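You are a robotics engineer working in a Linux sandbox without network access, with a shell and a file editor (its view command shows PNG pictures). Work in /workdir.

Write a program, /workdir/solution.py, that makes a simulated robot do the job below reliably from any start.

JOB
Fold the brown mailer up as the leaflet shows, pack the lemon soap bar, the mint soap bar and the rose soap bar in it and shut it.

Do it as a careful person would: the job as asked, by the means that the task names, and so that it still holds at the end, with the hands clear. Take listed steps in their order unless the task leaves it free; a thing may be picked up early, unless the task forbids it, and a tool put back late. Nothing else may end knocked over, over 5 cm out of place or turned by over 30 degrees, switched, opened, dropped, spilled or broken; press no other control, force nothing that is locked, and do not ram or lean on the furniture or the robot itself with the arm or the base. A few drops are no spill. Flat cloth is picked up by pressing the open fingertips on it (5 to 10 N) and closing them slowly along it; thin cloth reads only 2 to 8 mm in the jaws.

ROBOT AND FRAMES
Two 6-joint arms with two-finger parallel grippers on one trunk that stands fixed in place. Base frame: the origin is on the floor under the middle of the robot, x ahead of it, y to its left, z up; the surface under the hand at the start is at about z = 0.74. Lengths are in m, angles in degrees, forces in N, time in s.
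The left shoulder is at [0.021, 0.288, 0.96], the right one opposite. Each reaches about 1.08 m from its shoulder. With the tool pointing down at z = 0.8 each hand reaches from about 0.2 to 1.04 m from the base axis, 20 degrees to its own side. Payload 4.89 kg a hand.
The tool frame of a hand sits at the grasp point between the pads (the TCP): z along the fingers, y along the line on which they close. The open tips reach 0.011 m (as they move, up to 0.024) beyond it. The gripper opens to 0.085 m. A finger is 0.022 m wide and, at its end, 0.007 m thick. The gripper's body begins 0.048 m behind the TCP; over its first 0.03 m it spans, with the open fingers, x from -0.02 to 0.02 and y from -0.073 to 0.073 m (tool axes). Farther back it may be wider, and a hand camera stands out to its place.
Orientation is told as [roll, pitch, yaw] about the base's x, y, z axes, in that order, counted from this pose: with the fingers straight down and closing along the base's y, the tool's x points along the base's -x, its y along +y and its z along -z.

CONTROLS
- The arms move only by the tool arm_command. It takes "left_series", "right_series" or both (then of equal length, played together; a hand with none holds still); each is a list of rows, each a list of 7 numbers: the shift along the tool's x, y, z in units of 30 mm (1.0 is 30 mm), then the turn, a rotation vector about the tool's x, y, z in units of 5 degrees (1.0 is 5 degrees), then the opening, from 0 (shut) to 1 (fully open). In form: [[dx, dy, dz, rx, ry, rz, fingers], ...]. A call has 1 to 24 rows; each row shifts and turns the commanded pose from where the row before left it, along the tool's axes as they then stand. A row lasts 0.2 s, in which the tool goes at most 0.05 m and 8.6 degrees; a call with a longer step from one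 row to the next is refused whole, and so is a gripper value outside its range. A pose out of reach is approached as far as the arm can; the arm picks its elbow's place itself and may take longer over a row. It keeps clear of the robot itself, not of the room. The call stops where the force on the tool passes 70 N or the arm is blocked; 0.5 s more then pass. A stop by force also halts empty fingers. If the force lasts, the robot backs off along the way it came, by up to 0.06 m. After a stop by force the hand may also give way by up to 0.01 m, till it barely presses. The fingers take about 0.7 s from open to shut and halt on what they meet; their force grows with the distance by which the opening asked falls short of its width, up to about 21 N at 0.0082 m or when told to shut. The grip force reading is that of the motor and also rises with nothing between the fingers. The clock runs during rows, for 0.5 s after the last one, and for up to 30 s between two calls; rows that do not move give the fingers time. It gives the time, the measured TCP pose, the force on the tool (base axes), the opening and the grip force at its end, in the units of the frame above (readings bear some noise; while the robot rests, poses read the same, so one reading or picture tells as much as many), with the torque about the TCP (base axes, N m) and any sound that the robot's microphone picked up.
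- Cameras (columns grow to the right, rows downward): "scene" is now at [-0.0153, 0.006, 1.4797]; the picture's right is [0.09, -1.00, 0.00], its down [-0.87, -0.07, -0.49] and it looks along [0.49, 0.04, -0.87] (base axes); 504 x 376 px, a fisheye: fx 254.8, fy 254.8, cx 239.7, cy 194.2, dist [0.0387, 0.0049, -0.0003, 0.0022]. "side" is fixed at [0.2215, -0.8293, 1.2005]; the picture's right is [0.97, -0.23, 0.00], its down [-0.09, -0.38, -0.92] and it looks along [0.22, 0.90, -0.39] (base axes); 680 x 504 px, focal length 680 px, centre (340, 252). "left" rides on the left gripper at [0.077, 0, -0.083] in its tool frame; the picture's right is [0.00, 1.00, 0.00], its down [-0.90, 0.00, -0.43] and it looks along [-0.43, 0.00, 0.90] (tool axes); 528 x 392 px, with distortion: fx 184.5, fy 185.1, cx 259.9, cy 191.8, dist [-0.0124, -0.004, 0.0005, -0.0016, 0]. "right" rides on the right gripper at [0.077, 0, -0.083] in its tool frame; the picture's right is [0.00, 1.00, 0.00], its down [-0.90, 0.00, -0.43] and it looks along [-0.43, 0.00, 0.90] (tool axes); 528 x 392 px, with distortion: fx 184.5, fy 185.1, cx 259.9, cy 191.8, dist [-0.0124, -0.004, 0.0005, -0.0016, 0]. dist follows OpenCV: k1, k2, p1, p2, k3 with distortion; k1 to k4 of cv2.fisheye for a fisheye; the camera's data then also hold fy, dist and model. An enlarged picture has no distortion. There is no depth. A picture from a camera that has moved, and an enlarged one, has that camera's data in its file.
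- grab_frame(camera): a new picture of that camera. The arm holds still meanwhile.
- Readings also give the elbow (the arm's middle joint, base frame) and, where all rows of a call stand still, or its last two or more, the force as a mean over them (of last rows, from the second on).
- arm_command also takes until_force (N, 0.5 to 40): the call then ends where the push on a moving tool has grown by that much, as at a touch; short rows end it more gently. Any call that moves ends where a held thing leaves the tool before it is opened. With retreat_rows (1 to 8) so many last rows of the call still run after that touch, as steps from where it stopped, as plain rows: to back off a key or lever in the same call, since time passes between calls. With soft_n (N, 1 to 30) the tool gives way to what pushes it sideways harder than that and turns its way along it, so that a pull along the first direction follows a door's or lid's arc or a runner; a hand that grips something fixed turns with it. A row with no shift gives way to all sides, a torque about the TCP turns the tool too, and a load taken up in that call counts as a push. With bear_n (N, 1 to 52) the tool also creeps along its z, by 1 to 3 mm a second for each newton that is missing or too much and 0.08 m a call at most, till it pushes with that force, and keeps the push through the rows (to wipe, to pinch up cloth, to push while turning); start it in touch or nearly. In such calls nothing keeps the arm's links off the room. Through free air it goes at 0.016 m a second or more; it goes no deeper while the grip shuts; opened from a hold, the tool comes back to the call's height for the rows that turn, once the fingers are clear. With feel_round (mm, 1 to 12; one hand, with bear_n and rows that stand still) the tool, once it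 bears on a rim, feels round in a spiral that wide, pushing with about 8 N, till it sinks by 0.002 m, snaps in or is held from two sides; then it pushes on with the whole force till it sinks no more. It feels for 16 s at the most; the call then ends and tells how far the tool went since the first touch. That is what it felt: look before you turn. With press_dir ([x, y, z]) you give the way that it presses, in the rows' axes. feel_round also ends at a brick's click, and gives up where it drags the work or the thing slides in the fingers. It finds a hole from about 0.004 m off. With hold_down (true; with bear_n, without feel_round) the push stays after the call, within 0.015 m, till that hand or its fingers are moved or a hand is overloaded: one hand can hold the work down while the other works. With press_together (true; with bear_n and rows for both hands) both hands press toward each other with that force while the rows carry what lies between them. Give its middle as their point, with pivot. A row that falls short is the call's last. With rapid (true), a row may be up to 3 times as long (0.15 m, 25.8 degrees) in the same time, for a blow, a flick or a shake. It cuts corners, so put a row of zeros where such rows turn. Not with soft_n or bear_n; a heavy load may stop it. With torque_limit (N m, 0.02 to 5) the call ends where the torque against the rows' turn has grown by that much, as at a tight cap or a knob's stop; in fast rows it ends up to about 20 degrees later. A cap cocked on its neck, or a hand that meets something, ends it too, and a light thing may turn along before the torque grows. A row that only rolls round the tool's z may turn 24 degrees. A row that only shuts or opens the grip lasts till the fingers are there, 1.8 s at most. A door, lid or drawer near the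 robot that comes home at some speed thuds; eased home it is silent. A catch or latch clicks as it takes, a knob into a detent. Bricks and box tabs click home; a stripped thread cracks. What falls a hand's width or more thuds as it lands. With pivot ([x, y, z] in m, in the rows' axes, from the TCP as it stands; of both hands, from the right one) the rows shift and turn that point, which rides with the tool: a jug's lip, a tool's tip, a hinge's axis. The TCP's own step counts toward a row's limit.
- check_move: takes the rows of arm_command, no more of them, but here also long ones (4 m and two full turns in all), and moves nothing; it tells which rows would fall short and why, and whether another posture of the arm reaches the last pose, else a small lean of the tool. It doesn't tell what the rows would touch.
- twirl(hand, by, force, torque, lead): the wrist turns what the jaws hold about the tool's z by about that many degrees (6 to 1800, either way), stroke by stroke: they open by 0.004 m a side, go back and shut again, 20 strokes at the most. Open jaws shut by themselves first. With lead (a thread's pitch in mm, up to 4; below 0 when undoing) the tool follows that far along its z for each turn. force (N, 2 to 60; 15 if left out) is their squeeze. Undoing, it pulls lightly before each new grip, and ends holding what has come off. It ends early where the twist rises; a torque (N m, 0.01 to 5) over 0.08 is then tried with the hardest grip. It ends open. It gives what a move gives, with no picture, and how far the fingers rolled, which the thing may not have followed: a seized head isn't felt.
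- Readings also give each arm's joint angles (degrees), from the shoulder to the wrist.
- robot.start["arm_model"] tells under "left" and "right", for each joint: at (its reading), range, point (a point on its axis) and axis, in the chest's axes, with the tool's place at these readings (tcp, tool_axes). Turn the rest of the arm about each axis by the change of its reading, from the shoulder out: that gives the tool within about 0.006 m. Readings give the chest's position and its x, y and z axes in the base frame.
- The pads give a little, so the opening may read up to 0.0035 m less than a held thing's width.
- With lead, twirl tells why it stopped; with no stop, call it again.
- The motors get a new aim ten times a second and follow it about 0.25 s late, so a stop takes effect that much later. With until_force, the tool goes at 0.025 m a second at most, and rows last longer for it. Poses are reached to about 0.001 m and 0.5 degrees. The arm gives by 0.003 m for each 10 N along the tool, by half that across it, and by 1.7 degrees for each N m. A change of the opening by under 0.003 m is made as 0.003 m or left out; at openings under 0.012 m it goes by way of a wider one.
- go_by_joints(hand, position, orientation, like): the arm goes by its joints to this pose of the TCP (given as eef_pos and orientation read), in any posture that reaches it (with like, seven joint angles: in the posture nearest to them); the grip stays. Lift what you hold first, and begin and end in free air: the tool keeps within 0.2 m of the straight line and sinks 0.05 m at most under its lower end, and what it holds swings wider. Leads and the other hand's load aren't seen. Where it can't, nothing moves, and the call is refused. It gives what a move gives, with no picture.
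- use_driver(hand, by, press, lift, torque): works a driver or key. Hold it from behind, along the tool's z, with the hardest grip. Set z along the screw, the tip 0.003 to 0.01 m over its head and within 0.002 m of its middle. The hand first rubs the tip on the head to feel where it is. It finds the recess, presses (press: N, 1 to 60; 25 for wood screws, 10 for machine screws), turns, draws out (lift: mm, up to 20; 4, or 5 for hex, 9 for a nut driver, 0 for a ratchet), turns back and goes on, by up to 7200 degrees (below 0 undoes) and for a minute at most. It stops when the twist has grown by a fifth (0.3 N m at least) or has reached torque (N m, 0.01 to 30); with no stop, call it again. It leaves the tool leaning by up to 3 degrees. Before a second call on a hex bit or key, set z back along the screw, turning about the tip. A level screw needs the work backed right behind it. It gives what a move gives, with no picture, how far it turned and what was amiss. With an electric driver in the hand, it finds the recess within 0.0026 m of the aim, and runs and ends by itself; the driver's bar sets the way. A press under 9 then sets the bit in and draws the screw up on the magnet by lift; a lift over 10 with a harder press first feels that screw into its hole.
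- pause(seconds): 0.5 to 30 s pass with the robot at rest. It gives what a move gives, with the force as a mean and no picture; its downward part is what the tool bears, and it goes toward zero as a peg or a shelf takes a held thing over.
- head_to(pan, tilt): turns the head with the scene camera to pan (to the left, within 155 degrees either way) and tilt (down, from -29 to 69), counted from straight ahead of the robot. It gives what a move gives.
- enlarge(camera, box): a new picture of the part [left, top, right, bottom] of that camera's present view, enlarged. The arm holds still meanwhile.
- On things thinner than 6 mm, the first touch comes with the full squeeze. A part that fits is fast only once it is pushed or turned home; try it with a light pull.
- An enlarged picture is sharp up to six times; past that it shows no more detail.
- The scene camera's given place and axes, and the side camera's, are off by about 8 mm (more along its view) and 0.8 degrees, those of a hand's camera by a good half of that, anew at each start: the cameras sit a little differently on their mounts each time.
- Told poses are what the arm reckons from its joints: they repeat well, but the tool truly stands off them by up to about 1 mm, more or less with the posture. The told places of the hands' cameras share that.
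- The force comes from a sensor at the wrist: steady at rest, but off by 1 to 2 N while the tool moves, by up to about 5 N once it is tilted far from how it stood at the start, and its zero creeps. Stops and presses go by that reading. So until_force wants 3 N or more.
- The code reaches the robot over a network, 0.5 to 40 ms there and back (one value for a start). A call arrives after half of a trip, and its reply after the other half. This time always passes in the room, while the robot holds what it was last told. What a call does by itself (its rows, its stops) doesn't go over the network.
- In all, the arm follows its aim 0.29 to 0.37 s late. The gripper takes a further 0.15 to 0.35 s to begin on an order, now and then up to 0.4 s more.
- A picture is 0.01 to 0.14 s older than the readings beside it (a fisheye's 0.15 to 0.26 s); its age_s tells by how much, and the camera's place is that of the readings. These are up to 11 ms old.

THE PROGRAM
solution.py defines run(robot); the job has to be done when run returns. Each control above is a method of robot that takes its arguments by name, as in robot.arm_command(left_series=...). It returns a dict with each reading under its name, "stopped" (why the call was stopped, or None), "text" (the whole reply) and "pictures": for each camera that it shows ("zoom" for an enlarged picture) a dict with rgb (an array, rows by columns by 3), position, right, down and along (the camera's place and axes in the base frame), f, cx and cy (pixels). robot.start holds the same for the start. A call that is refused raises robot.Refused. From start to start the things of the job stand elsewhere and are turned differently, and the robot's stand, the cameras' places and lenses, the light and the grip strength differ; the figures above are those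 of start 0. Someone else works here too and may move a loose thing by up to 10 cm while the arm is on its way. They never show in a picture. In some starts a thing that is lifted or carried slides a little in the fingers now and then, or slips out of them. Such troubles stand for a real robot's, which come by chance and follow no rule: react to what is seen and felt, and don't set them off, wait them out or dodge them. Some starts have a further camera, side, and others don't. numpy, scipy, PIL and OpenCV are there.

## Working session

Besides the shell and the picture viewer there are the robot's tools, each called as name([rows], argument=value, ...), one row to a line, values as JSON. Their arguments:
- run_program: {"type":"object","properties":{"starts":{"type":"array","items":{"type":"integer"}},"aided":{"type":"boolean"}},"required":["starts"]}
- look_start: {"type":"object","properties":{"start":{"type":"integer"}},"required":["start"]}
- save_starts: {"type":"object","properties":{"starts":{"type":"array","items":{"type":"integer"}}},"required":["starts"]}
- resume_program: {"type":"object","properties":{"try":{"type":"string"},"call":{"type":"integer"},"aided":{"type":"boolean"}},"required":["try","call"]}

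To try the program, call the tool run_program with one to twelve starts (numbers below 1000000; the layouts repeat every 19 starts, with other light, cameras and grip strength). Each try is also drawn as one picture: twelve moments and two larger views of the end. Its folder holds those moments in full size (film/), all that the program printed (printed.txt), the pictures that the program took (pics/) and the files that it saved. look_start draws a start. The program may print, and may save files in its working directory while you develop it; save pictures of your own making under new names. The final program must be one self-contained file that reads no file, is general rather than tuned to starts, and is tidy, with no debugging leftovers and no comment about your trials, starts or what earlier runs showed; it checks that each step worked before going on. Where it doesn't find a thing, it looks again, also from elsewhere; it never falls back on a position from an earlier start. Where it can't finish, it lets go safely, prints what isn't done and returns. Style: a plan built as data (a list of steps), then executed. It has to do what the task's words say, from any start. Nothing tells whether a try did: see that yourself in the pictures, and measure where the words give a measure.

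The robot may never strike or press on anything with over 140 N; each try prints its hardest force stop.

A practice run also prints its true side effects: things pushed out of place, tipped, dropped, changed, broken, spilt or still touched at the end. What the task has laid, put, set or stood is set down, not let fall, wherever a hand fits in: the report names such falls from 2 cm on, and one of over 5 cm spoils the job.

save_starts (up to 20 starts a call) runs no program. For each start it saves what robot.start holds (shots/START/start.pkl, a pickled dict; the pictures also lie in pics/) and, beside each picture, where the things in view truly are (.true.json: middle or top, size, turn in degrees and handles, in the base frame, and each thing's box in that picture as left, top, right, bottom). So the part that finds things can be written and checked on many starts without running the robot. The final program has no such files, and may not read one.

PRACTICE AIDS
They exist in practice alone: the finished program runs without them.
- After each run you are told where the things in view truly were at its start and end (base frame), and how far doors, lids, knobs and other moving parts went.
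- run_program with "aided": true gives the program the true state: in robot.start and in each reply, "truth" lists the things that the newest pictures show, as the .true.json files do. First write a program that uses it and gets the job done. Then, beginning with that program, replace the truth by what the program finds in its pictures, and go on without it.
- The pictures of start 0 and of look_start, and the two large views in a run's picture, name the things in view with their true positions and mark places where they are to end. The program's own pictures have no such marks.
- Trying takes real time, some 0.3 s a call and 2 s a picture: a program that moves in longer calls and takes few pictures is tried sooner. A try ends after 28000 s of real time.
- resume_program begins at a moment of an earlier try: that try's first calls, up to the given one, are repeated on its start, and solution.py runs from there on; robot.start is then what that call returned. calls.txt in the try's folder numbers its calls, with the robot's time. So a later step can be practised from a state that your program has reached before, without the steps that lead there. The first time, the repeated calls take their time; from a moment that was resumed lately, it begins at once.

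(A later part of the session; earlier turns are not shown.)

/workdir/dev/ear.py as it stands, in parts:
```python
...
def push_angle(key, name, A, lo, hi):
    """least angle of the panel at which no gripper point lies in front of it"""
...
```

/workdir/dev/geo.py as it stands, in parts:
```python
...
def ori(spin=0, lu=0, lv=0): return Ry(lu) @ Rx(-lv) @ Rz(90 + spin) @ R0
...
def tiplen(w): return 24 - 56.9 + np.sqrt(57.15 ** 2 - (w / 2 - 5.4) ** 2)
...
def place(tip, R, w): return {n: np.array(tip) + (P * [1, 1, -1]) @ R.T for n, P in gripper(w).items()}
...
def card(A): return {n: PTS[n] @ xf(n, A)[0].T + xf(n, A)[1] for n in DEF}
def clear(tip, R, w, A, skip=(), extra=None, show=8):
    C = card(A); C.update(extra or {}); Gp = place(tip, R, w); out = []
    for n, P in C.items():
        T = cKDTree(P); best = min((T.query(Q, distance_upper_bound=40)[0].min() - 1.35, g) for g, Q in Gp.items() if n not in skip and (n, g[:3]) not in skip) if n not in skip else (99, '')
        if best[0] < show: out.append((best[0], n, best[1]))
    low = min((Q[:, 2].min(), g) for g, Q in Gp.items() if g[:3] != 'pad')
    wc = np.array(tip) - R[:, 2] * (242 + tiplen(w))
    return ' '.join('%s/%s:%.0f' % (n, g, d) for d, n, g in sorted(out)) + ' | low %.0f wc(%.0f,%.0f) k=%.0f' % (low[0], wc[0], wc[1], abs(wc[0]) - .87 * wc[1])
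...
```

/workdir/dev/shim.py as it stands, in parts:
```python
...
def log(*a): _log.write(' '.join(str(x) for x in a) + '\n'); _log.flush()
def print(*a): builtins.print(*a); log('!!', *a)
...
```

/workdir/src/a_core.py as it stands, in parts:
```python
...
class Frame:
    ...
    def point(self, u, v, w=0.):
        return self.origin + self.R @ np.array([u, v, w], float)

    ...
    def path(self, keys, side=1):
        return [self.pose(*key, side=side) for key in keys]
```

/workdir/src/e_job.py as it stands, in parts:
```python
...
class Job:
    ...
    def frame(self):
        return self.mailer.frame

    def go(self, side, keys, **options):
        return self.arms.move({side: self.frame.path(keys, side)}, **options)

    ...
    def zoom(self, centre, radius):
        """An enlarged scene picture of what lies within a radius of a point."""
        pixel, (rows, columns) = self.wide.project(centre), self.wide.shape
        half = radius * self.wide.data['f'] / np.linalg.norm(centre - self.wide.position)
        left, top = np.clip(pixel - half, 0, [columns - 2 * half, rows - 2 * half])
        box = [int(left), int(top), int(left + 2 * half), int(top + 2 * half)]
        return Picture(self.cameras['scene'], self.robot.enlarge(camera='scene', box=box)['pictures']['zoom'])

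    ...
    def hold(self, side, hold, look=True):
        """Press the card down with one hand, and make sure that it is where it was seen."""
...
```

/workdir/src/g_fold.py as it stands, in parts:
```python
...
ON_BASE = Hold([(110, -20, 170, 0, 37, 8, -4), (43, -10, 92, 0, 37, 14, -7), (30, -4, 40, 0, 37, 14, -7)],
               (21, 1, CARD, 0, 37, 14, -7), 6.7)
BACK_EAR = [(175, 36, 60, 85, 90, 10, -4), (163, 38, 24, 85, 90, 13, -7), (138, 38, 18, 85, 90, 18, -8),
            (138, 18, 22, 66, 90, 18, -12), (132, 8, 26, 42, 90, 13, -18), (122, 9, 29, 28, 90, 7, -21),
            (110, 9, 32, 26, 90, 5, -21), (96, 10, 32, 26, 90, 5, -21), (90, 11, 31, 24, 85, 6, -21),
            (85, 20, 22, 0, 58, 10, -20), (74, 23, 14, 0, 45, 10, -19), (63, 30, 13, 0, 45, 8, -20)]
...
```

```bash
cd /workdir && python3 - <<'EOF'
import glob, re
for d in sorted(glob.glob('runs/06[357]_*')):
    L = open(d + '/log.txt').read().split('\n')
    for i, l in enumerate(L):
        if 'click' in l:
            k = i - 1; seq = []
            for m in L[i-6:i+4]:
                g = re.match(r' \d+ ([lr]) (\S+),(\S+),(\S+) F (\S+),(\S+),(\S+) w(\S+) \|(.*)', m)
                if 'click' in m: seq.append('*')
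                elif g and float(g.group(8)) < 14: seq.append('%s@%s' % (g.group(7), g.group(4)) + ('[%s]' % ' '.join(x for x in g.group(9).split() if 'IW' in x or 'WT' in x) if '*' in seq else ''))
            print(d[5:], ' '.join(seq))
EOF
```

```text
063_start1 9@25.8 20@17.8 28@16.6 * 33@14.4[RIW=99 RWT=81] 40@13.2[RIW=91 RWT=90]
063_start1 0@24.6 21@20.3 25@17.6 31@15.9 * 40@13.9[LIW=93 LWT=87] 50@12.6[LIW=86 LWT=94]
063_start13 2@25.0 14@17.6 23@16.3 * 28@14.2[RIW=98 RWT=83] 37@13.0[RIW=89 RWT=92]
063_start13 6@24.9 19@16.4 23@14.5 * 35@12.7[LIW=92 LWT=89] 42@11.5[LIW=86 LWT=94]
063_start18 9@26.1 16@17.2 22@15.4 * 30@13.7[RIW=94 RWT=86] 38@12.7[RIW=86 RWT=94]
063_start18 5@25.9 17@17.5 23@15.5 * 31@14.0[LIW=93 LWT=88] 41@12.7[LIW=86 LWT=95]
063_start4 6@25.1 15@16.8 21@15.2 * 26@13.5[RIW=94 RWT=86] 35@12.5[RIW=88 RWT=92]
063_start4 4@25.4 19@18.9 27@17.8 34@16.3 * 41@14.2[LIW=95 LWT=86] 49@13.2[LIW=88 LWT=93]
063_start6 7@25.7 14@16.9 * 20@14.2[RIW=100 RWT=80] 30@12.7[RIW=90 RWT=90]
063_start6 3@24.8 13@16.8 18@14.8 * 28@13.2[LIW=92 LWT=88] 36@12.2[LIW=86 LWT=94]
065_start38 2@25.4 11@17.8 19@15.7 * 24@12.9[RIW=90 RWT=90] 24@11.6[RIW=86 RWT=95]
065_start38 2@24.4 16@18.5 23@17.0 * 28@14.7[LIW=98 LWT=82] 37@13.4[LIW=89 LWT=91]
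065_start40 6@25.8 19@19.2 26@16.9 * 32@14.6[RIW=98 RWT=83] 39@13.7[RIW=90 RWT=90]
065_start40 4@24.7 20@18.9 26@16.8 * 32@14.3[LIW=100 LWT=80] 38@13.0[LIW=93 LWT=87]
065_start43 6@25.2 15@16.9 21@15.0 * 28@13.5[RIW=94 RWT=86] 38@12.2[RIW=87 RWT=94]
065_start43 6@25.7 16@17.7 24@15.6 * 30@14.0[LIW=94 LWT=86] 39@12.5[LIW=87 LWT=94]
065_start46 5@24.7 16@17.4 22@15.7 * 28@13.4[RIW=94 RWT=87] 35@12.8[RIW=88 RWT=92]
065_start46 3@24.4 15@17.2 18@14.8 * 28@13.3[LIW=92 LWT=88] 37@12.7[LIW=86 LWT=94]
065_start47 3@24.7 16@18.8 23@17.1 * 26@14.7[RIW=99 RWT=81] 35@13.8[RIW=92 RWT=89]
065_start47 5@25.6 16@19.0 23@17.4 * 27@15.3[LIW=100 LWT=80] 34@14.0[LIW=92 LWT=88]
065_start49 5@25.0 11@15.5 23@15.5 34@15.4 * 43@14.0[RIW=99 RWT=82] 50@13.3[RIW=92 RWT=89]
065_start49 7@25.9 22@20.7 24@17.7 30@15.8 * 36@14.0[LIW=94 LWT=86] 45@13.1[LIW=88 LWT=93]
065_start50 9@26.4 24@20.4 28@18.0 37@16.7 48@16.0 57@15.2 * 61@12.5[RIW=86 RWT=94]
065_start50 7@25.2 24@20.7 28@17.7 33@15.5 * 41@14.0[LIW=93 LWT=87] 49@13.0[LIW=87 LWT=94]
065_start52 4@25.6 18@19.4 22@17.6 28@16.0 * 34@14.2[RIW=94 RWT=86] 43@13.2[RIW=88 RWT=93]
065_start52 6@24.6 18@16.9 25@15.4 * 31@13.3[LIW=95 LWT=86] 42@12.1[LIW=87 LWT=94]
065_start54 9@25.5 20@17.0 22@15.2 * 31@13.6[RIW=94 RWT=87] 37@12.5[RIW=87 RWT=94]
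065_start54 8@26.7 17@17.9 24@16.5 * 30@14.4[LIW=97 LWT=84] 41@13.3[LIW=88 LWT=92]
065_start55 5@25.1 15@17.1 21@15.2 * 25@13.5[RIW=95 RWT=86] 34@12.8[RIW=89 RWT=91]
065_start55 8@26.6 12@16.8 19@15.6 * 26@13.5[LIW=95 LWT=86] 33@12.8[LIW=89 LWT=91]
067_start41 5@24.4 13@16.7 22@14.6 * 28@12.6[RIW=93 RWT=87] 37@11.9[RIW=87 RWT=93]
067_start41 4@24.9 12@16.5 18@15.2 * 23@12.7[LIW=94 LWT=86] 33@12.0[LIW=88 LWT=93]
067_start53 5@24.2 16@16.9 22@14.4 * 28@13.4[RIW=94 RWT=86] 37@12.4[RIW=86 RWT=94]
067_start53 4@24.3 16@17.1 * 23@14.3[LIW=100 LWT=80] 32@12.7[LIW=90 LWT=91]
067_start58 4@24.0 14@16.4 20@14.3 * 27@13.0[RIW=94 RWT=87] 37@12.0[RIW=86 RWT=94]
067_start58 2@25.6 14@17.5 22@16.5 * 28@14.2[LIW=99 LWT=81] 36@12.8[LIW=90 LWT=90]
067_start61 7@25.7 19@17.9 27@17.1 * 31@14.9[RIW=100 RWT=81] 38@13.6[RIW=92 RWT=89]
067_start61 3@25.5 13@17.1 21@15.5 * 29@13.6[LIW=94 LWT=87] 39@12.7[LIW=87 LWT=94]
067_start64 5@25.3 14@16.9 20@14.4 * 27@13.0[RIW=94 RWT=87] 36@12.2[RIW=86 RWT=94]
067_start64 0@24.9 12@16.5 * 16@14.0[LIW=100 LWT=80] 24@12.8[LIW=94 LWT=87]
067_start67 5@25.0 15@18.2 22@17.4 * 26@14.9[RIW=100 RWT=81] 33@14.2[RIW=93 RWT=87]
067_start67 4@24.5 13@16.8 * 15@14.2[LIW=99 LWT=82] 22@12.5[LIW=86 LWT=94]
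067_start70 4@24.8 15@16.5 23@15.4 33@14.6 45@13.8 * 51@10.9[RIW=86 RWT=95] 65@10.4[]
067_start70 6@24.8 19@16.6 * 23@14.2[LIW=100 LWT=80] 30@12.9[LIW=93 LWT=87]
067_start75 0@24.6 14@17.3 22@15.5 * 28@14.0[RIW=95 RWT=86] 37@12.7[RIW=88 RWT=93]
067_start75 4@25.1 17@18.0 25@16.9 * 31@14.3[LIW=97 LWT=84] 41@13.1[LIW=88 LWT=92]
```

```bash
cd /workdir && cat > dev/x4.py <<'EOF'
def before(job):
    side = -1
    job.hold(-side, ON_BASE)
    job.go(side, [(215, 20, 130, 40, 70, 0, 0)] + BACK_EAR[:3])
    keys = np.array(BACK_EAR[2:], float)
    for i, (a, b) in enumerate(zip(keys, keys[1:])):
        for t in (.5, 1):
            job.go(side, [tuple(a + (b - a) * t)], step=10)
            if i in (4, 5, 6, 7, 8) and t == 1:
                job.zoom(job.frame.point(-100, 40, 50), 110); job.robot.grab_frame(camera='side') if 'side' in job.robot.start['pictures'] else None
EOF
dev/build resume=runs/067_start58/s05.pkl last=5 extra=dev/x4.py
```

```text
resume at call 99
```

resume_program(try="runs/067_start58", call=99, aided=true)

```text
start 58: the program ran to its end; ended at 244 s after 30 calls; force stops 0; side effects: parcel is still touched; parcel left back ear is still touched; picture: runs/068_start58/film.png
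truly, at the start (base frame, m): brown mailer middle [0.311, -0.013, 0.741], turned -103.0 degrees; lemon soap bar middle [0.591, 0.251, 0.748], turned 127.0 degrees; brown mailer inside top [0.315, -0.014, 0.743], turned -103.0 degrees; mint soap bar middle [0.36, -0.231, 0.748], turned 160.0 degrees; rose soap bar middle [0.688, -0.286, 0.748], turned -93.0 degrees; blue button middle [0.52, 0.28, 0.747], turned -90.0 degrees; red ringed valve middle [0.45, 0.28, 0.774], turned -90.0 degrees; red button middle [0.52, 0.338, 0.747], turned -90.0 degrees; blue ringed valve middle [0.45, 0.338, 0.774], turned -90.0 degrees; brown mailer left lid wing middle [0.495, 0.054, 0.741], turned to 0.0 degrees (shut 90.0, open 0.0); filter housing middle [0.565, -0.453, 0.789], turned -90.0 degrees; brown mailer left back ear middle [0.416, 0.079, 0.741], turned to 0.0 degrees (shut 90.0, open 0.0); spout ring middle [0.367, 0.305, 0.746], turned -90.0 degrees; brown mailer left inner wall middle [0.354, 0.176, 0.741], turned to -0.0 degrees (shut 90.0, open 0.0); soap parcel leaflet middle [0.773, 0.0, 0.873], turned -88.0 degrees; brown mailer left wall top middle [0.346, 0.143, 0.741], turned to -0.0 degrees (shut 90.0, open 0.0)
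truly, at the end (base frame, m): brown mailer middle [0.37, 0.041, 0.741], turned -99.0 degrees; lemon soap bar middle [0.591, 0.251, 0.748], turned 127.0 degrees; brown mailer inside top [0.374, 0.041, 0.743], turned -99.0 degrees; mint soap bar middle [0.36, -0.231, 0.748], turned 160.0 degrees; rose soap bar middle [0.688, -0.286, 0.748], turned -93.0 degrees; brown mailer left back ear middle [0.432, 0.102, 0.773], turned to 157.9 degrees (shut 90.0, open 0.0); brown mailer front wall middle [0.32, 0.049, 0.773], turned to 90.2 degrees (shut 90.0, open 0.0); brown mailer back wall middle [0.43, 0.032, 0.772], turned to 74.5 degrees (shut 90.0, open 0.0); brown mailer left outer wall middle [0.39, 0.165, 0.742], turned to 0.1 degrees (shut 90.0, open 0.0); brown mailer left front ear middle [0.328, 0.16, 0.772], turned to -24.3 degrees (shut 90.0, open 0.0); brown mailer left lid wing middle [0.465, 0.133, 0.851], turned to 9.2 degrees (shut 90.0, open 0.0); brown mailer left wall top middle [0.395, 0.199, 0.742], turned to 0.9 degrees (shut 90.0, open 0.0); brown mailer right outer wall middle [0.351, -0.082, 0.742], turned to 0.5 degrees (shut 90.0, open 0.0); brown mailer right front ear middle [0.293, -0.058, 0.772], turned to -24.3 degrees (shut 90.0, open 0.0); brown mailer right back ear middle [0.416, -0.079, 0.769], turned to -12.2 degrees (shut 90.0, open 0.0); brown mailer lid middle [0.452, 0.029, 0.85], turned to -1.0 degrees (shut 90.0, open 0.0)
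truly, parts that move: brown mailer left lid wing turns from 90 (shut) to 0 (open) degrees: 0 at the start, 0 to 9.2 on the way, 9.2 at the end; brown mailer left back ear turns from 90 (shut) to 0 (open) degrees: 0 at the start, -27.1 to 157.9 on the way, 157.9 at the end; brown mailer left inner wall turns from 90 (shut) to 0 (open) degrees: -0 at the start, -0 to 0.5 on the way, 0.5 at the end; brown mailer left wall top turns from 90 (shut) to 0 (open) degrees: -0 at the start, -0.5 to 0.9 on the way, 0.9 at the end; brown mailer back wall turns from 90 (shut) to 0 (open) degrees: -0 at the start, -0 to 147.5 on the way, 74.5 at the end; brown mailer lid turns from 90 (shut) to 0 (open) degrees: -0 at the start, -1.9 to 7.4 on the way, -1 at the end; brown mailer left outer wall turns from 90 (shut) to 0 (open) degrees: -0 at the start, -1.8 to 0.2 on the way, 0.1 at the end; brown mailer front wall turns from 90 (shut) to 0 (open) degrees: 0 at the start, 0 to 151.5 on the way, 90.2 at the end
```

```bash
cd /workdir && cut -c1-200 runs/068_start58/log.txt; ls runs/068_start58/pics; cat dev/mont.py; cat dev/m
```

```text
 102 r 29.9,-4.1,40.7 F 0,-0,-0 | BW=87 FW=89 LFE=-24 M0.5,-0.1/0.3 RBE=-12 RFE=-24 lemo(-243,176,8/48) mint(274,41,8/81) rose(266,373,8/8)
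 103 r 21.0,0.5,12.2 F 1,-0,-0 | LBE=-12
 104 r 20.9,0.8,4.8 F 4,-2,20 | 
  fit 105 share 0.84 at [ 372.1   46.1 -101.1] err [ 0.1 -0.1  0.4] l0 tf-2 rlw0 llw0 0.1s
 106 l -137.4,37.2,18.4 F -0,1,-0 w85.0 | 
 107 l -138.0,28.1,20.8 F -0,1,-1 w76.0 | 
 108 l -137.8,18.2,22.1 F 1,2,-1 w65.9 | BW=89 LBE=8
 109 l -134.5,12.8,24.0 F -0,2,-1 w54.4 | BW=95 LBE=18
 110 l -132.0,8.0,26.0 F -2,2,-2 w42.5 | LBE=33 M0.1,-0.8/1.0
 111 l -129.4,9.3,28.0 F -14,3,-1 w36.0 | LBE=39 LLW=6 M1.3,0.7/-0.2
 112 l -121.8,8.8,28.9 F -2,1,-2 w28.1 | BW=85 LBE=60 LLW=9 M1.7,2.0/-1.0
 113 l -116.0,8.7,31.0 F -2,1,-2 w28.1 | BW=82 LBE=68
 114 l -109.9,9.0,32.2 F -2,1,-3 w24.8 | LBE=77
 115 l -102.5,9.4,32.6 F -2,0,-2 w24.8 | LBE=86
 116 l -98.4,9.6,32.0 F -12,0,-1 w25.2 | LBE=92
 118 l -96.2,9.6,31.6 F -17,-1,-1 w25.2 | BW=78 FW=91 M3.0,0.6/0.4
 119 l -89.7,10.4,31.2 F -2,1,-2 w24.1 | BW=75 LBE=102 M5.5,-0.9/2.2
 121 l -87.4,14.7,26.5 F -1,0,-2 w11.9 | LBE=107
 122 l -84.8,19.8,22.0 F -1,0,-1 | LBE=114
 124 l -79.3,21.0,18.1 F -1,1,-1 | LBE=124
 125 l -73.7,22.6,13.6 F -2,1,-1 | LBE=135
 127 l -68.1,25.4,13.9 F -2,0,-2 | LBE=146
 128 l -62.6,29.7,13.2 F -1,0,-2 | LBE=158
ALL BW=75 FW=91 LBE=158 LFE=-24 LLW=9 RBE=-12 RFE=-24
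END 244.0
125_zoom.json
125_zoom.png
128_scene.json
128_scene.png
132_zoom.json
132_zoom.png
145_zoom.json
145_zoom.png
149_zoom.json
149_zoom.png
152_zoom.json
152_zoom.png
155_zoom.json
155_zoom.png
158_zoom.json
158_zoom.png
import sys,glob
from PIL import Image, ImageDraw
def mont(files,out,cols=3,size=None):
    ims=[Image.open(f).convert('RGB') for f in files]
    w=size or max(i.size[0] for i in ims)
    ims=[i.resize((w,int(i.size[1]*w/i.size[0])),Image.LANCZOS) for i in ims]
    h=max(i.size[1] for i in ims)
    M=Image.new('RGB',(cols*w,((len(ims)+cols-1)//cols)*h))
    for k,(i,f) in enumerate(zip(ims,files)):
        ImageDraw.Draw(i).text((3,3),f.split('/')[-1],fill=(255,255,0))
        M.paste(i,((k%cols)*w,(k//cols)*h))
    M.save(out)
if __name__=='__main__':
    mont(sys.argv[4:],sys.argv[1],int(sys.argv[2]),int(sys.argv[3]) or None)
#!/bin/bash
cd /workdir; rm -f pics/m.png; d=$(ls -d runs/* | tail -1); f=$(ls $d/pics/*zoom.png 2>/dev/null); [ -z "$f" ] && f=$(ls $d/film/*.png | tail -2); python3 dev/mont.py pics/m.png ${1:-2} ${2:-600} $f
```

```bash
cd /workdir && python3 dev/mont.py pics/m.png 2 600 runs/068_start58/pics/{145,149,152,158}_zoom.png
```

```text
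(no output)
```

View /workdir/pics/m.png

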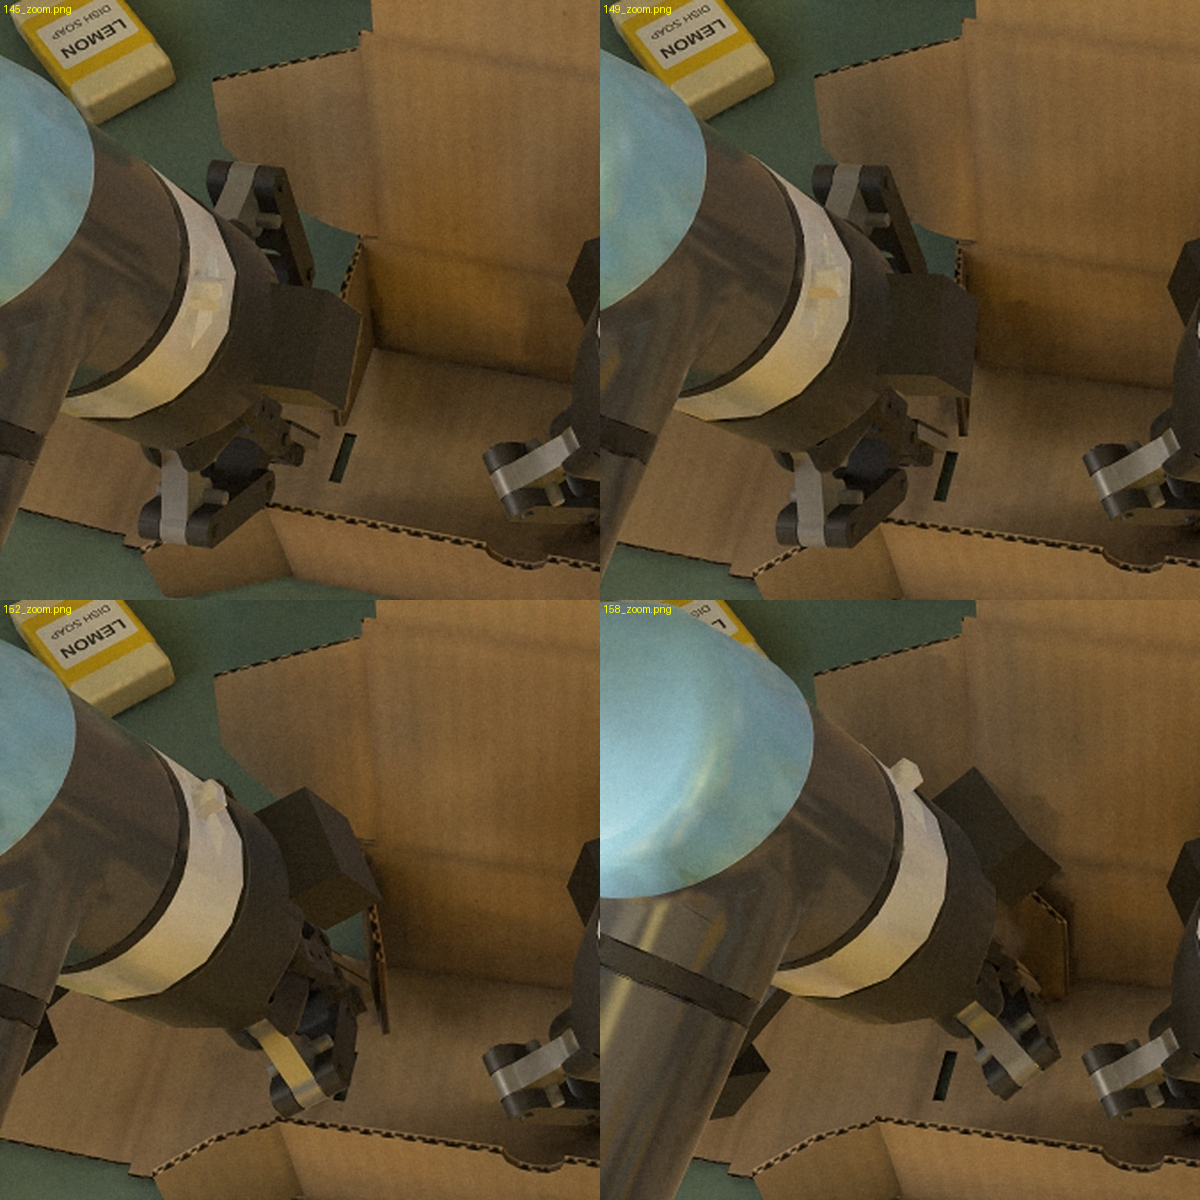

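```bash
cd /workdir && cat dev/geo.py dev/opt.py dev/ear.py
```

```text
"""offline clearance model, mailer frame in mm"""
import numpy as np, cv2
from scipy.spatial.transform import Rotation as Rot
from scipy.spatial import cKDTree
R0 = np.diag([-1., 1., -1.])
def Rax(ax, d): return Rot.from_rotvec(np.array(ax, float) * np.radians(d)).as_matrix()
Rx = lambda d: Rax([1,0,0], d); Ry = lambda d: Rax([0,1,0], d); Rz = lambda d: Rax([0,0,1], d)
def ori(spin=0, lu=0, lv=0): return Ry(lu) @ Rx(-lv) @ Rz(90 + spin) @ R0
def cs(a): return np.cos(np.radians(a)), np.sin(np.radians(a))
def tiplen(w): return 24 - 56.9 + np.sqrt(57.15 ** 2 - (w / 2 - 5.4) ** 2)
def fill(poly, d=2.):
    poly = np.array(poly, np.float32); lo, hi = poly.min(0), poly.max(0)
    P = [(x, y) for x in np.arange(lo[0], hi[0], d) for y in np.arange(lo[1], hi[1], d) if cv2.pointPolygonTest(poly, (float(x), float(y)), False) > 0]
    return np.array(P + list(rim(poly, d)))
def rim(poly, d=2.):
    poly = np.array(poly, float); P = []
    for a, b in zip(poly, np.roll(poly, -1, 0)): P += list(np.linspace(a, b, int(np.linalg.norm(b - a) / d) + 2))
    return np.array(P)
def prism(poly, x0, x1, d=3.):
    f, r = fill(poly, d), rim(poly, d)
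    return np.vstack([np.c_[np.full(len(f), x), f] for x in (x0, x1)] + [np.c_[np.full(len(r), x), r] for x in np.linspace(x0, x1, int((x1 - x0) / d) + 2)])
_c = {}
def gripper(w):
    """parts: points (x, y, h above the tips)"""
    w = round(w)
    if w in _c: return _c[w]
    a = w / 2; t = tiplen(w); k = w / 85; parts = {}
    for n, s in (('+', 1), ('-', -1)):
        S = lambda p: [(s * y, h) for y, h in p]
        parts['pad' + n] = prism(S([(a, 0), (a + 7, 0), (a + 7, 7), (a + 12.5, 8), (a + 13, 38), (a, 38)]), -11, 11, 2.)
        ky, kh = 62 + 8 * k, t + 68 + 14 * k
        parts['link' + n] = np.vstack([prism(S([(a + 2, 38), (a + 13, 38), (a + 27, 46), (ky, kh), (ky - 4, kh + 10), (30, t + 88), (30, t + 74), (ky - 14, kh), (a + 14, 55), (a + 2, 55)]), -13, 13),
                                       prism(S([(a + 1, 42), (a + 12, 42), (19, t + 74), (7, t + 74)]), -20, 20)])
    parts['palm'] = prism([(-42, t + 66), (-20, t + 56), (20, t + 56), (42, t + 66), (42, t + 91), (-42, t + 91)], -20, 20, 4.)
    parts['body'] = np.array([(r * np.cos(q), r * np.sin(q), t + h) for h in range(88, 300, 5) for r in ([38] if h < 200 else [45]) for q in np.arange(0, 6.28, .12)])
    parts['block'] = prism([(-18, t + 76), (18, t + 76), (18, t + 123), (-18, t + 123)], -56, -36, 4.)
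    parts['cam'] = prism([(-24, t + 78), (24, t + 78), (24, t + 115), (-24, t + 115)], 38, 102, 4.)
    _c[w] = parts; return parts
def place(tip, R, w): return {n: np.array(tip) + (P * [1, 1, -1]) @ R.T for n, P in gripper(w).items()}
WING = [(0, 1.6), (10.4, 4), (26.4, 12.8), (42.4, 27.6), (53.6, 43.6), (53.6, 72.8), (0, 93.6)]
def _def():
    D = {'base': (None, None, None, [(-93, -51.7), (93, -51.7), (93, 51.7), (-93, 51.7)])}
    D['FW'] = ('base', (0, -51.7), (0, -1), [(-91.5, -51.7), (91.5, -51.7), (91.5, -114.5), (-91.5, -114.5)])
    D['BW'] = ('base', (0, 51.7), (0, 1), [(-91.5, 51.7), (91.5, 51.7), (91.5, 114.5), (-91.5, 114.5)])
    D['L'] = ('BW', (0, 114.5), (0, 1), [(-83.5, 114.5), (83.5, 114.5), (83.5, 214.2), (-83.5, 214.2)])
    D['TF'] = ('L', (0, 214.2), (0, 1), [(-78.5, 214.2), (78.5, 214.2), (78.5, 255), (72, 267), (60, 272.5), (-60, 272.5), (-72, 267), (-78.5, 255)])
    for n, s in (('R', 1), ('L', -1)):
        for m, t, par in (('B', 1, 'BW'), ('F', -1, 'FW')):
            D[n + m + 'E'] = (par, (s * 90, 0), (s, 0), [(s * u, t * v) for u, v in [(90, 55), (139, 55), (139, 98), (115, 112), (90, 112.5)]])
        D[n + 'LW'] = ('L', (s * 82.3, 0), (s, 0), [(s * (82.3 + a), 114.5 + r) for a, r in WING])
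        D[n + 'OW'] = ('base', (s * 93, 0), (s, 0), [(s * 93, -53.5), (s * 156.3, -53.5), (s * 156.3, 53.5), (s * 93, 53.5)])
        D[n + 'WT'] = (n + 'OW', (s * 156.3, 0), (s, 0), [(s * 156.3, -50), (s * 163.1, -50), (s * 163.1, 50), (s * 156.3, 50)])
        D[n + 'IW'] = (n + 'WT', (s * 163.1, 0), (s, 0), [(s * u, v) for u, v in [(163.1, -49), (226, -46.5), (226, -9.5), (229.5, -9.5), (229.5, 9.5), (226, 9.5), (226, 46.5), (163.1, 49)]])
    return D
DEF = _def(); PTS = {n: np.c_[fill(d[3]), np.full(len(fill(d[3])), 1.35)] for n, d in DEF.items()}
def xf(n, A):
    par, h, d, _ = DEF[n]
    if par is None: return np.eye(3), np.zeros(3)
    Rp, tp = xf(par, A); h = np.array([*h, 1.35]); R = Rax(np.cross([*d, 0], [0, 0, 1]), A.get(n, 0))
    return Rp @ R, Rp @ (h - R @ h) + tp
def card(A): return {n: PTS[n] @ xf(n, A)[0].T + xf(n, A)[1] for n in DEF}
def clear(tip, R, w, A, skip=(), extra=None, show=8):
    C = card(A); C.update(extra or {}); Gp = place(tip, R, w); out = []
    for n, P in C.items():
        T = cKDTree(P); best = min((T.query(Q, distance_upper_bound=40)[0].min() - 1.35, g) for g, Q in Gp.items() if n not in skip and (n, g[:3]) not in skip) if n not in skip else (99, '')
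        if best[0] < show: out.append((best[0], n, best[1]))
    low = min((Q[:, 2].min(), g) for g, Q in Gp.items() if g[:3] != 'pad')
    wc = np.array(tip) - R[:, 2] * (242 + tiplen(w))
    return ' '.join('%s/%s:%.0f' % (n, g, d) for d, n, g in sorted(out)) + ' | low %.0f wc(%.0f,%.0f) k=%.0f' % (low[0], wc[0], wc[1], abs(wc[0]) - .87 * wc[1])
def two(a, b):
    A, B = place(*a), place(*b); T = {n: cKDTree(P) for n, P in B.items()}
    return min((round(T[m].query(P)[0].min()), n, m) for n, P in A.items() for m in B)
import sys; sys.path.insert(0,'dev')
from geo import *
trees={}
def gap(key,A,skip):
    u,v,w,wd,sp,lu,lv=key; k=(tuple(sorted(A.items())),skip)
    if k not in trees:
        C=card(A); trees[k]=(cKDTree(np.vstack([P for n,P in C.items() if n not in skip])), cKDTree(C[skip[0]]))
    Gp=place((u,v,w),ori(sp,lu,lv),wd); T,E=trees[k]
    Q=np.vstack([q[::3] for q in Gp.values()]); d=T.query(Q,distance_upper_bound=20)[0].min()-1.35
    Q=np.vstack([q[::3] for g,q in Gp.items() if g[:3]!='pad']); e=E.query(Q,distance_upper_bound=20)[0].min()-1.35
    return min(d,e+3,16)
def touch(name,A,r,w,spin,lu,lv):
    par,h,d,poly=DEF[name]; R,t=xf(name,A); n=-R[:,2]; d3=R@np.array([*d,0.]); h3=R@np.array([h[0],np.sign(poly[0][1])*51.7,1.35])+t; up=R@np.array([0,np.sign(poly[0][1]),0])
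    Gp=place((0,0,0),ori(spin,lu,lv),0); Q=np.vstack([Gp['pad+'],Gp['pad-']]); m=Q@n; near=Q[m<m.min()+.4]; q=near[np.argmin(near[:,2])]
    p=h3+d3*r+n*1.35-q; s=(w-p[2])/up[2]; p=p+up*s
    return (p[0],p[1],w,0,spin,lu,lv), s
def solve(name,a,r,w,spin,A,kmax=225):
    A=dict(A,**{name:a}); best=None
    for lu in range(0,38,4):
        for lv in range(-20,24,4):
            k,hw=touch(name,A,r,w,spin,lu,lv); g=gap(k,A,(name,'base','ROW')); wc=np.array(k[:3])-ori(*k[4:])[:,2]*266; kk=wc[0]-.87*wc[1]
            sc=min(g,12)-max(0,hw-w-8)*(.5 if a>100 else .1)-max(0,kk-kmax)*.15-.03*np.hypot(lu,lv)
            if best is None or sc>best[0]: best=(sc,tuple(int(round(x)) for x in k),round(g,1),round(hw),round(kk))
    print(name,a,*best[1:])
if __name__=='__main__':
    for spin in (0,45,90):
        for a in (-12,20,55,90,125,158): solve('RBE',a,33,14,spin,dict(FW=84,BW=70,RFE=-15))
import sys; sys.path.insert(0,'dev')
from geo import *
def push_angle(key, name, A, lo, hi):
    """least angle of the panel at which no gripper point lies in front of it"""
    u,v,w,wd,sp,lu,lv = key; Gp = place((u,v,w), ori(sp,lu,lv), wd)
    par,h,d,poly = DEF[name]; Rp,tp = xf(par,A); best=(-99,'',0,0)
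    d=np.array([*d,0.]); h=np.array([*h,1.35]); t=np.cross(d,[0,0,1]); poly=np.array(poly,np.float32)
    for g,Q in Gp.items():
        q=(Q-tp)@Rp-h; a=q@d; z=q[:,2]; r=np.hypot(a,z); an=np.degrees(np.arctan2(z,a))+np.degrees(np.arcsin(np.clip(1.35/np.maximum(r,1e-6),0,1)))
        s=q@t; P=h[:2]+np.outer(r,d[:2])+np.outer(s,t[:2]); ok=(an>lo)&(an<hi)&(r<70)
        for i in np.where(ok)[0][np.argsort(-an[ok])]:
            if an[i]<best[0]: break
            if cv2.pointPolygonTest(poly,(float(P[i,0]),float(P[i,1])),False)>=0: best=(an[i],g,r[i],Q[i,2]); break
    return best
def check(keys, name, A, a0, sub=1):
    a=a0; K=np.array(keys,float)
    K=np.array([K[i]+(K[i+1]-K[i])*j/sub for i in range(len(K)-1) for j in range(sub)]+[K[-1]])
    for k in K:
        b=push_angle(k,name,A,a-60,a+45); a=max(a,b[0]); A=dict(A,**{name:a})
        print(tuple(int(x) for x in k),'a=%.0f %s r%.0f w%.0f |'%b, clear(k[:3],ori(*k[4:]),k[3],A,skip=(name,'base','ROW','RWT','RIW'),show=9))
if __name__=='__main__':
    A=dict(FW=88,BW=87,RBE=-15,RFE=-15)
    BACK=[(172,30,45,80,90,14,-5),(160,32,18,80,90,16,-5),(136,32,18,80,90,18,-6),(134,14,18,76,90,17,-6),(129,5,17,62,90,15,-6),(120,8,15,36,90,13,-10),(110,13,13,14,90,13,-14),(102,19,11,0,90,13,-19),(88,20,11,0,90,13,-20),(78,24,11,0,90,13,-23),(69,31,11,0,90,13,-26)]
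    check(BACK,'RBE',A,-15)
    A['RBE']=92
    FRONT=[(135,-88,13,0,90,10,0),(133,-60,13,0,90,10,0),(127,-43,13,0,90,12,0),(116,-31,13,0,90,13,2),(102,-23,13,0,90,13,4),(88,-22,13,0,90,13,6),(78,-24,12,0,90,13,7),(69,-30,12,0,90,13,8)]
    check(FRONT,'RFE',A,-15)
    FRONT=[(132,-88,13,0,0,18,5),(130,-60,13,0,0,18,5),(123,-43,13,0,0,20,5),(112,-31,13,0,0,22,5),(98,-20,13,0,0,24,6),(84,-19,13,0,0,24,7),(74,-22,12,0,0,22,8),(65,-27,12,0,0,20,9)]
    check(FRONT,'RFE',A,-15)
```

```bash
cd /workdir && cat > dev/ear2.py <<'EOF'
import sys; sys.path.insert(0,'dev')
from ear import *
def chk(keys, sub=2):
    a=-12; K=np.array(keys,float)
    K=np.array([K[i]+(K[i+1]-K[i])*j/sub for i in range(len(K)-1) for j in range(sub)]+[K[-1]])
    for k in K:
        A=dict(FW=91,RFE=-24,RBE=a,BW=np.interp(a,[-12,5,20,35,60,90,110],[87,89,95,95,90,87,83]))
        b=push_angle(k,'RBE',A,a-60,a+45); a=max(a,b[0]); A['RBE']=a; A['BW']=np.interp(a,[-12,5,20,35,60,90,110],[87,89,95,95,90,87,83])
        print(tuple(int(x) for x in k),'a=%.0f %s r%.0f w%.0f |'%b, clear(k[:3],ori(*k[4:]),k[3],A,skip=('RBE','base','ROW','RWT','RIW'),show=12))
    print()
if __name__ == '__main__':
    chk([(138, 38, 18, 85, 90, 18, -8),(138, 18, 22, 66, 90, 18, -12), (132, 8, 26, 42, 90, 13, -18), (122, 9, 29, 28, 90, 7, -21),
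            (110, 9, 32, 26, 90, 5, -21), (96, 10, 32, 26, 90, 5, -21), (90, 11, 31, 24, 85, 6, -21),(85, 20, 22, 0, 58, 10, -20), (74, 23, 14, 0, 45, 10, -19), (63, 30, 13, 0, 45, 8, -20)])
    chk([(138, 38, 18, 85, 90, 18, -8),(138, 18, 22, 66, 90, 18, -12), (134, 8, 28, 42, 90, 13, -19), (126, 7, 35, 30, 90, 9, -23),
            (110, 9, 39, 26, 90, 5, -23), (96, 10, 39, 26, 90, 5, -22), (90, 11, 37, 24, 85, 6, -22),(85, 20, 24, 0, 58, 10, -20), (74, 23, 14, 0, 45, 10, -19), (63, 30, 13, 0, 45, 8, -20)])
EOF
python3 dev/ear2.py
```

```text
(138, 38, 18, 85, 90, 18, -8) a=-30 pad- r49 w34 | RLW/palm:8 | low 42 wc(215,3) k=213
(138, 28, 20, 75, 90, 18, -10) a=-8 pad- r48 w47 | RLW/palm:8 | low 43 wc(216,-16) k=230
(138, 18, 22, 66, 90, 18, -12) a=11 pad- r46 w50 | RLW/palm:12 | low 44 wc(216,-36) k=248
(135, 13, 24, 54, 90, 15, -15) a=23 pad- r44 w50 | RLW/link-:7 | low 46 wc(203,-55) k=250
(132, 8, 26, 42, 90, 13, -18) a=36 pad- r43 w47 | RLW/link-:2 RFE/link+:11 | low 48 wc(188,-74) k=253
(127, 8, 27, 35, 90, 10, -19) a=45 pad- r41 w49 | RLW/link-:6 RFE/link+:8 | low 50 wc(170,-80) k=240
(122, 9, 29, 28, 90, 7, -21) a=56 pad- r40 w49 | RFE/link+:7 | low 53 wc(152,-86) k=227
(116, 9, 30, 27, 90, 6, -21) a=66 pad- r39 w52 | RFE/link+:6 | low 55 wc(142,-86) k=217
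(110, 9, 32, 26, 90, 5, -21) a=76 pad- r39 w54 | RFE/link+:5 FW/link+:7 | low 57 wc(132,-86) k=207
(103, 9, 32, 26, 90, 5, -21) a=88 pad- r31 w38 | FW/link+:1 RFE/link+:3 | low 57 wc(125,-86) k=199
(96, 10, 32, 26, 90, 5, -21) a=103 pad- r25 w40 | FW/link+:1 RFE/link+:3 | low 57 wc(118,-85) k=192
(93, 10, 31, 25, 87, 5, -21) a=107 pad- r27 w40 | FW/link+:2 RFE/link+:3 | low 56 wc(117,-85) k=191
(90, 11, 31, 24, 85, 6, -21) a=111 pad- r28 w39 | FW/link+:2 RFE/link+:3 | low 56 wc(116,-84) k=189
(87, 15, 26, 12, 71, 8, -20) a=112 pad+ r49 w26 | FW/link+:4 RFE/link+:6 | low 53 wc(122,-78) k=190
(85, 20, 22, 0, 58, 10, -20) a=119 pad+ r39 w24 | FW/link+:9 | low 50 wc(128,-71) k=190
(79, 21, 18, 0, 51, 10, -19) a=129 pad+ r39 w21 | FW/link+:10 | low 47 wc(123,-67) k=182
(74, 23, 14, 0, 45, 10, -19) a=138 pad+ r40 w17 | FW/link+:11 | low 43 wc(118,-64) k=173
(68, 26, 13, 0, 45, 9, -19) a=150 pad- r28 w18 |  | low 43 wc(108,-62) k=162
(63, 30, 13, 0, 45, 8, -20) a=161 pad- r31 w18 | BW/pad-:10 | low 42 wc(98,-61) k=151

(138, 38, 18, 85, 90, 18, -8) a=-30 pad- r49 w34 | RLW/palm:8 | low 42 wc(215,3) k=213
(138, 28, 20, 75, 90, 18, -10) a=-8 pad- r48 w47 | RLW/palm:8 | low 43 wc(216,-16) k=230
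(138, 18, 22, 66, 90, 18, -12) a=11 pad- r46 w50 | RLW/palm:12 | low 44 wc(216,-36) k=248
(136, 13, 25, 54, 90, 15, -15) a=22 pad- r44 w49 | RLW/link-:8 | low 47 wc(203,-57) k=253
(134, 8, 28, 42, 90, 13, -19) a=34 pad- r44 w48 | RLW/link-:4 RFE/link+:12 | low 49 wc(190,-78) k=258
(130, 7, 31, 36, 90, 11, -21) a=41 pad- r42 w49 | RLW/link-:8 RFE/link+:10 | low 53 wc(177,-87) k=253
(126, 7, 35, 30, 90, 9, -23) a=50 pad- r41 w49 | RFE/link+:8 | low 57 wc(164,-97) k=248
(118, 8, 37, 28, 90, 7, -23) a=62 pad- r38 w52 | RFE/link+:8 | low 60 wc(148,-96) k=231
(110, 9, 39, 26, 90, 5, -23) a=76 pad- r36 w54 | RFE/link+:8 FW/link+:8 | low 63 wc(131,-95) k=214
(103, 9, 39, 26, 90, 5, -22) a=88 pad- r31 w45 | FW/link+:5 RFE/link+:7 | low 63 wc(124,-92) k=205
(96, 10, 39, 26, 90, 5, -22) a=103 pad- r26 w47 | FW/link+:5 RFE/link+:7 | low 63 wc(117,-90) k=195
(93, 10, 38, 25, 87, 5, -22) a=106 pad- r28 w46 | FW/link+:5 RFE/link+:7 | low 62 wc(117,-89) k=194
(90, 11, 37, 24, 85, 6, -22) a=110 pad- r28 w45 | FW/link+:5 RFE/link+:7 | low 61 wc(116,-89) k=193
(87, 15, 30, 12, 71, 8, -21) a=111 pad+ r47 w30 | FW/link+:6 RFE/link+:8 | low 57 wc(122,-80) k=192
(85, 20, 24, 0, 58, 10, -20) a=119 pad+ r39 w26 | FW/link+:10 | low 52 wc(128,-71) k=190
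(79, 21, 19, 0, 51, 10, -19) a=129 pad+ r39 w22 | FW/link+:10 | low 48 wc(123,-67) k=182
(74, 23, 14, 0, 45, 10, -19) a=138 pad+ r40 w17 | FW/link+:11 | low 43 wc(118,-64) k=173
(68, 26, 13, 0, 45, 9, -19) a=150 pad- r28 w18 |  | low 43 wc(108,-62) k=162
(63, 30, 13, 0, 45, 8, -20) a=161 pad- r31 w18 | BW/pad-:10 | low 42 wc(98,-61) k=151
```

```bash
cd /workdir && cat > dev/ear3.py <<'EOF'
import sys; sys.path.insert(0,'dev')
from ear2 import *
from functools import lru_cache
@lru_cache(None)
def tree(bw):
    C=card(dict(FW=91,RFE=-22,BW=bw)); return cKDTree(np.vstack([C[n] for n in ('RLW','L','BW','FW','RFE')]))
@lru_cache(None)
def ev(k):
    A=dict(FW=91,RFE=-22,BW=92); b=push_angle(k,'RBE',A,-30,135); a=b[0]
    bw=int(round(np.interp(a,[-12,5,20,35,60,90,110],[87,89,95,95,90,87,83])))
    Q=np.vstack([q[::2] for q in place(k[:3],ori(*k[4:]),k[3]).values()])
    wc=np.array(k[:3])-ori(*k[4:])[:,2]*(242+tiplen(k[3]))
    return min(tree(bw).query(Q,distance_upper_bound=15)[0].min()-1.35,12),a,b[1],b[2],b[3],wc[0]-.87*wc[1]
TARGET=[None,12,33,54,76,101,110,None]
def cost(K):
    c=0; K=np.array(K,float)
    for i in range(1,len(K)):
        for t in (.5,1):
            g,a,p,r,w,k=ev(tuple(K[i-1]+(K[i]-K[i-1])*t))
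            c+=max(0,9-g)**2+.5*max(0,k-251)**2+(50 if p[:3]!='pad' else 0)+ (max(0,r-45)**2 if 15<a<100 else 0)+max(0,w-53)**2
            if t==1 and TARGET[i]: c+=.1*(a-TARGET[i])**2
    return c+.02*(np.diff(K,2,axis=0)[:,[0,1,2,5,6]]**2).sum()
K=[list(k) for k in [(138, 38, 18, 85, 90, 18, -8),(138, 18, 22, 66, 90, 18, -12), (134, 8, 28, 42, 90, 13, -19), (126, 7, 35, 30, 90, 9, -23),
            (110, 9, 39, 26, 90, 5, -23), (96, 10, 39, 26, 90, 5, -22), (90, 11, 37, 24, 85, 6, -22),(85, 20, 24, 0, 58, 10, -20)]]
rng=np.random.default_rng(0); best=cost(K)
import time; t0=time.time()
while time.time()-t0<200:
    i=rng.integers(1,7); N=[list(k) for k in K]
    for j in rng.choice([0,1,2,3,5,6],rng.integers(1,4),replace=False): N[i][j]+=int(rng.choice([-2,-1,1,2]))*(2 if j==3 else 1)
    if N[i][3]<14 or N[i][5]<3: continue
    c=cost(N)
    if c<best: best,K=c,N
print(best,[tuple(k) for k in K]); chk(K)
EOF
python3 dev/ear3.py
```

```text
16.811513005747884 [(138, 38, 18, 85, 90, 18, -8), (139, 23, 26, 44, 90, 19, -9), (137, 10, 34, 34, 90, 17, -12), (127, 2, 41, 26, 90, 10, -21), (112, 3, 42, 14, 90, 7, -23), (97, 8, 39, 18, 90, 7, -21), (92, 14, 33, 14, 85, 9, -20), (85, 20, 24, 0, 58, 10, -20)]
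(138, 38, 18, 85, 90, 18, -8) a=-30 pad- r49 w34 | RLW/palm:8 | low 42 wc(215,3) k=213
(138, 30, 22, 64, 90, 18, -8) a=-5 pad- r48 w47 | RLW/palm:9 | low 47 wc(220,-8) k=227
(139, 23, 26, 44, 90, 19, -9) a=16 pad- r47 w49 | RLW/link-:11 | low 52 wc(224,-18) k=240
(138, 16, 30, 39, 90, 18, -10) a=22 pad- r45 w47 | RLW/palm:11 | low 56 wc(218,-32) k=246
(137, 10, 34, 34, 90, 17, -12) a=32 pad- r43 w41 | RLW/link-:8 | low 60 wc(213,-45) k=252
(132, 6, 37, 30, 90, 13, -16) a=42 pad- r42 w44 | RLW/link-:6 | low 62 wc(191,-69) k=252
(127, 2, 41, 26, 90, 10, -21) a=54 pad- r44 w47 |  | low 65 wc(170,-93) k=251
(119, 2, 41, 20, 90, 8, -22) a=66 pad- r44 w49 |  | low 66 wc(156,-97) k=241
(112, 3, 42, 14, 90, 7, -23) a=77 pad- r44 w46 |  | low 67 wc(142,-101) k=230
(104, 5, 40, 16, 90, 7, -22) a=86 pad- r40 w45 | FW/link+:9 RFE/link+:11 | low 66 wc(135,-94) k=217
(97, 8, 39, 18, 90, 7, -21) a=98 pad- r31 w46 | FW/link+:9 RFE/link+:10 | low 65 wc(127,-87) k=203
(94, 11, 36, 16, 87, 8, -20) a=102 pad- r30 w43 | FW/link+:10 RFE/link+:11 | low 62 wc(129,-82) k=201
(92, 14, 33, 14, 85, 9, -20) a=107 pad- r28 w40 | FW/link+:10 | low 59 wc(131,-77) k=198
(88, 17, 28, 7, 71, 9, -20) a=111 pad+ r46 w29 | FW/link+:9 RFE/link+:10 | low 56 wc(130,-74) k=194
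(85, 20, 24, 0, 58, 10, -20) a=119 pad+ r39 w26 | FW/link+:10 | low 52 wc(128,-71) k=190
```

```bash
cd /workdir && python3 - <<'EOF'
import sys; sys.path.insert(0,'dev')
from ear2 import *
chk([(138,38,18,85,90,18,-8), (139,22,25,46,90,19,-9), (137,9,32,32,90,16,-14), (127,6,36,20,90,10,-21), (112,9,38,14,90,7,-21), (97,12,37,14,90,7,-20), (92,15,32,12,85,9,-20), (85,20,23,0,58,10,-20)],3)
EOF
```

```text
(138, 38, 18, 85, 90, 18, -8) a=-30 pad- r49 w34 | RLW/palm:8 | low 42 wc(215,3) k=213
(138, 32, 20, 72, 90, 18, -8) a=-12 pad- r49 w46 | RLW/palm:8 | low 45 wc(218,-5) k=222
(138, 27, 22, 59, 90, 18, -8) a=2 pad- r46 w48 | RLW/palm:11 | low 48 wc(221,-12) k=232
(139, 22, 25, 46, 90, 19, -9) a=15 pad- r47 w48 | RLW/palm:12 | low 51 wc(224,-19) k=240
(138, 17, 27, 41, 90, 18, -10) a=20 pad- r46 w49 | RLW/palm:11 | low 53 wc(219,-31) k=246
(137, 13, 29, 36, 90, 17, -12) a=26 pad- r42 w37 | RLW/link-:10 | low 55 wc(213,-43) k=251
(137, 9, 32, 32, 90, 16, -14) a=34 pad- r44 w39 | RLW/link-:7 | low 57 wc(208,-55) k=256
(133, 8, 33, 28, 90, 14, -16) a=40 pad- r46 w47 | RLW/link-:6 | low 58 wc(195,-67) k=253
(130, 7, 34, 24, 90, 12, -18) a=47 pad- r45 w46 | RLW/link-:9 | low 59 wc(183,-78) k=251
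(127, 6, 36, 20, 90, 10, -21) a=54 pad- r46 w47 |  | low 61 wc(170,-89) k=248
(122, 7, 36, 18, 90, 9, -21) a=61 pad- r44 w49 |  | low 62 wc(161,-88) k=238
(117, 8, 37, 16, 90, 8, -21) a=68 pad- r43 w50 |  | low 63 wc(152,-87) k=228
(112, 9, 38, 14, 90, 7, -21) a=75 pad- r38 w42 |  | low 65 wc(142,-86) k=217
(107, 10, 37, 14, 90, 7, -20) a=82 pad- r37 w41 |  | low 64 wc(137,-84) k=210
(102, 11, 37, 14, 90, 7, -20) a=91 pad+ r49 w36 | FW/link+:12 | low 64 wc(132,-82) k=203
(97, 12, 37, 14, 90, 7, -20) a=99 pad- r29 w43 |  | low 64 wc(127,-79) k=196
(95, 13, 35, 13, 88, 7, -20) a=102 pad- r29 w41 |  | low 62 wc(129,-78) k=197
(93, 14, 33, 12, 86, 8, -20) a=104 pad- r28 w40 | FW/link+:11 | low 60 wc(130,-77) k=197
(92, 15, 32, 12, 85, 9, -20) a=107 pad- r28 w38 | FW/link+:11 | low 59 wc(131,-76) k=197
(89, 16, 29, 8, 76, 9, -20) a=109 pad- r27 w35 | FW/link+:10 RFE/link+:11 | low 56 wc(130,-74) k=195
(87, 18, 26, 4, 67, 9, -20) a=114 pad+ r43 w27 | FW/link+:8 RFE/link+:10 | low 54 wc(129,-73) k=193
(85, 20, 23, 0, 58, 10, -20) a=119 pad+ r39 w25 | FW/link+:10 | low 51 wc(128,-71) k=190
```

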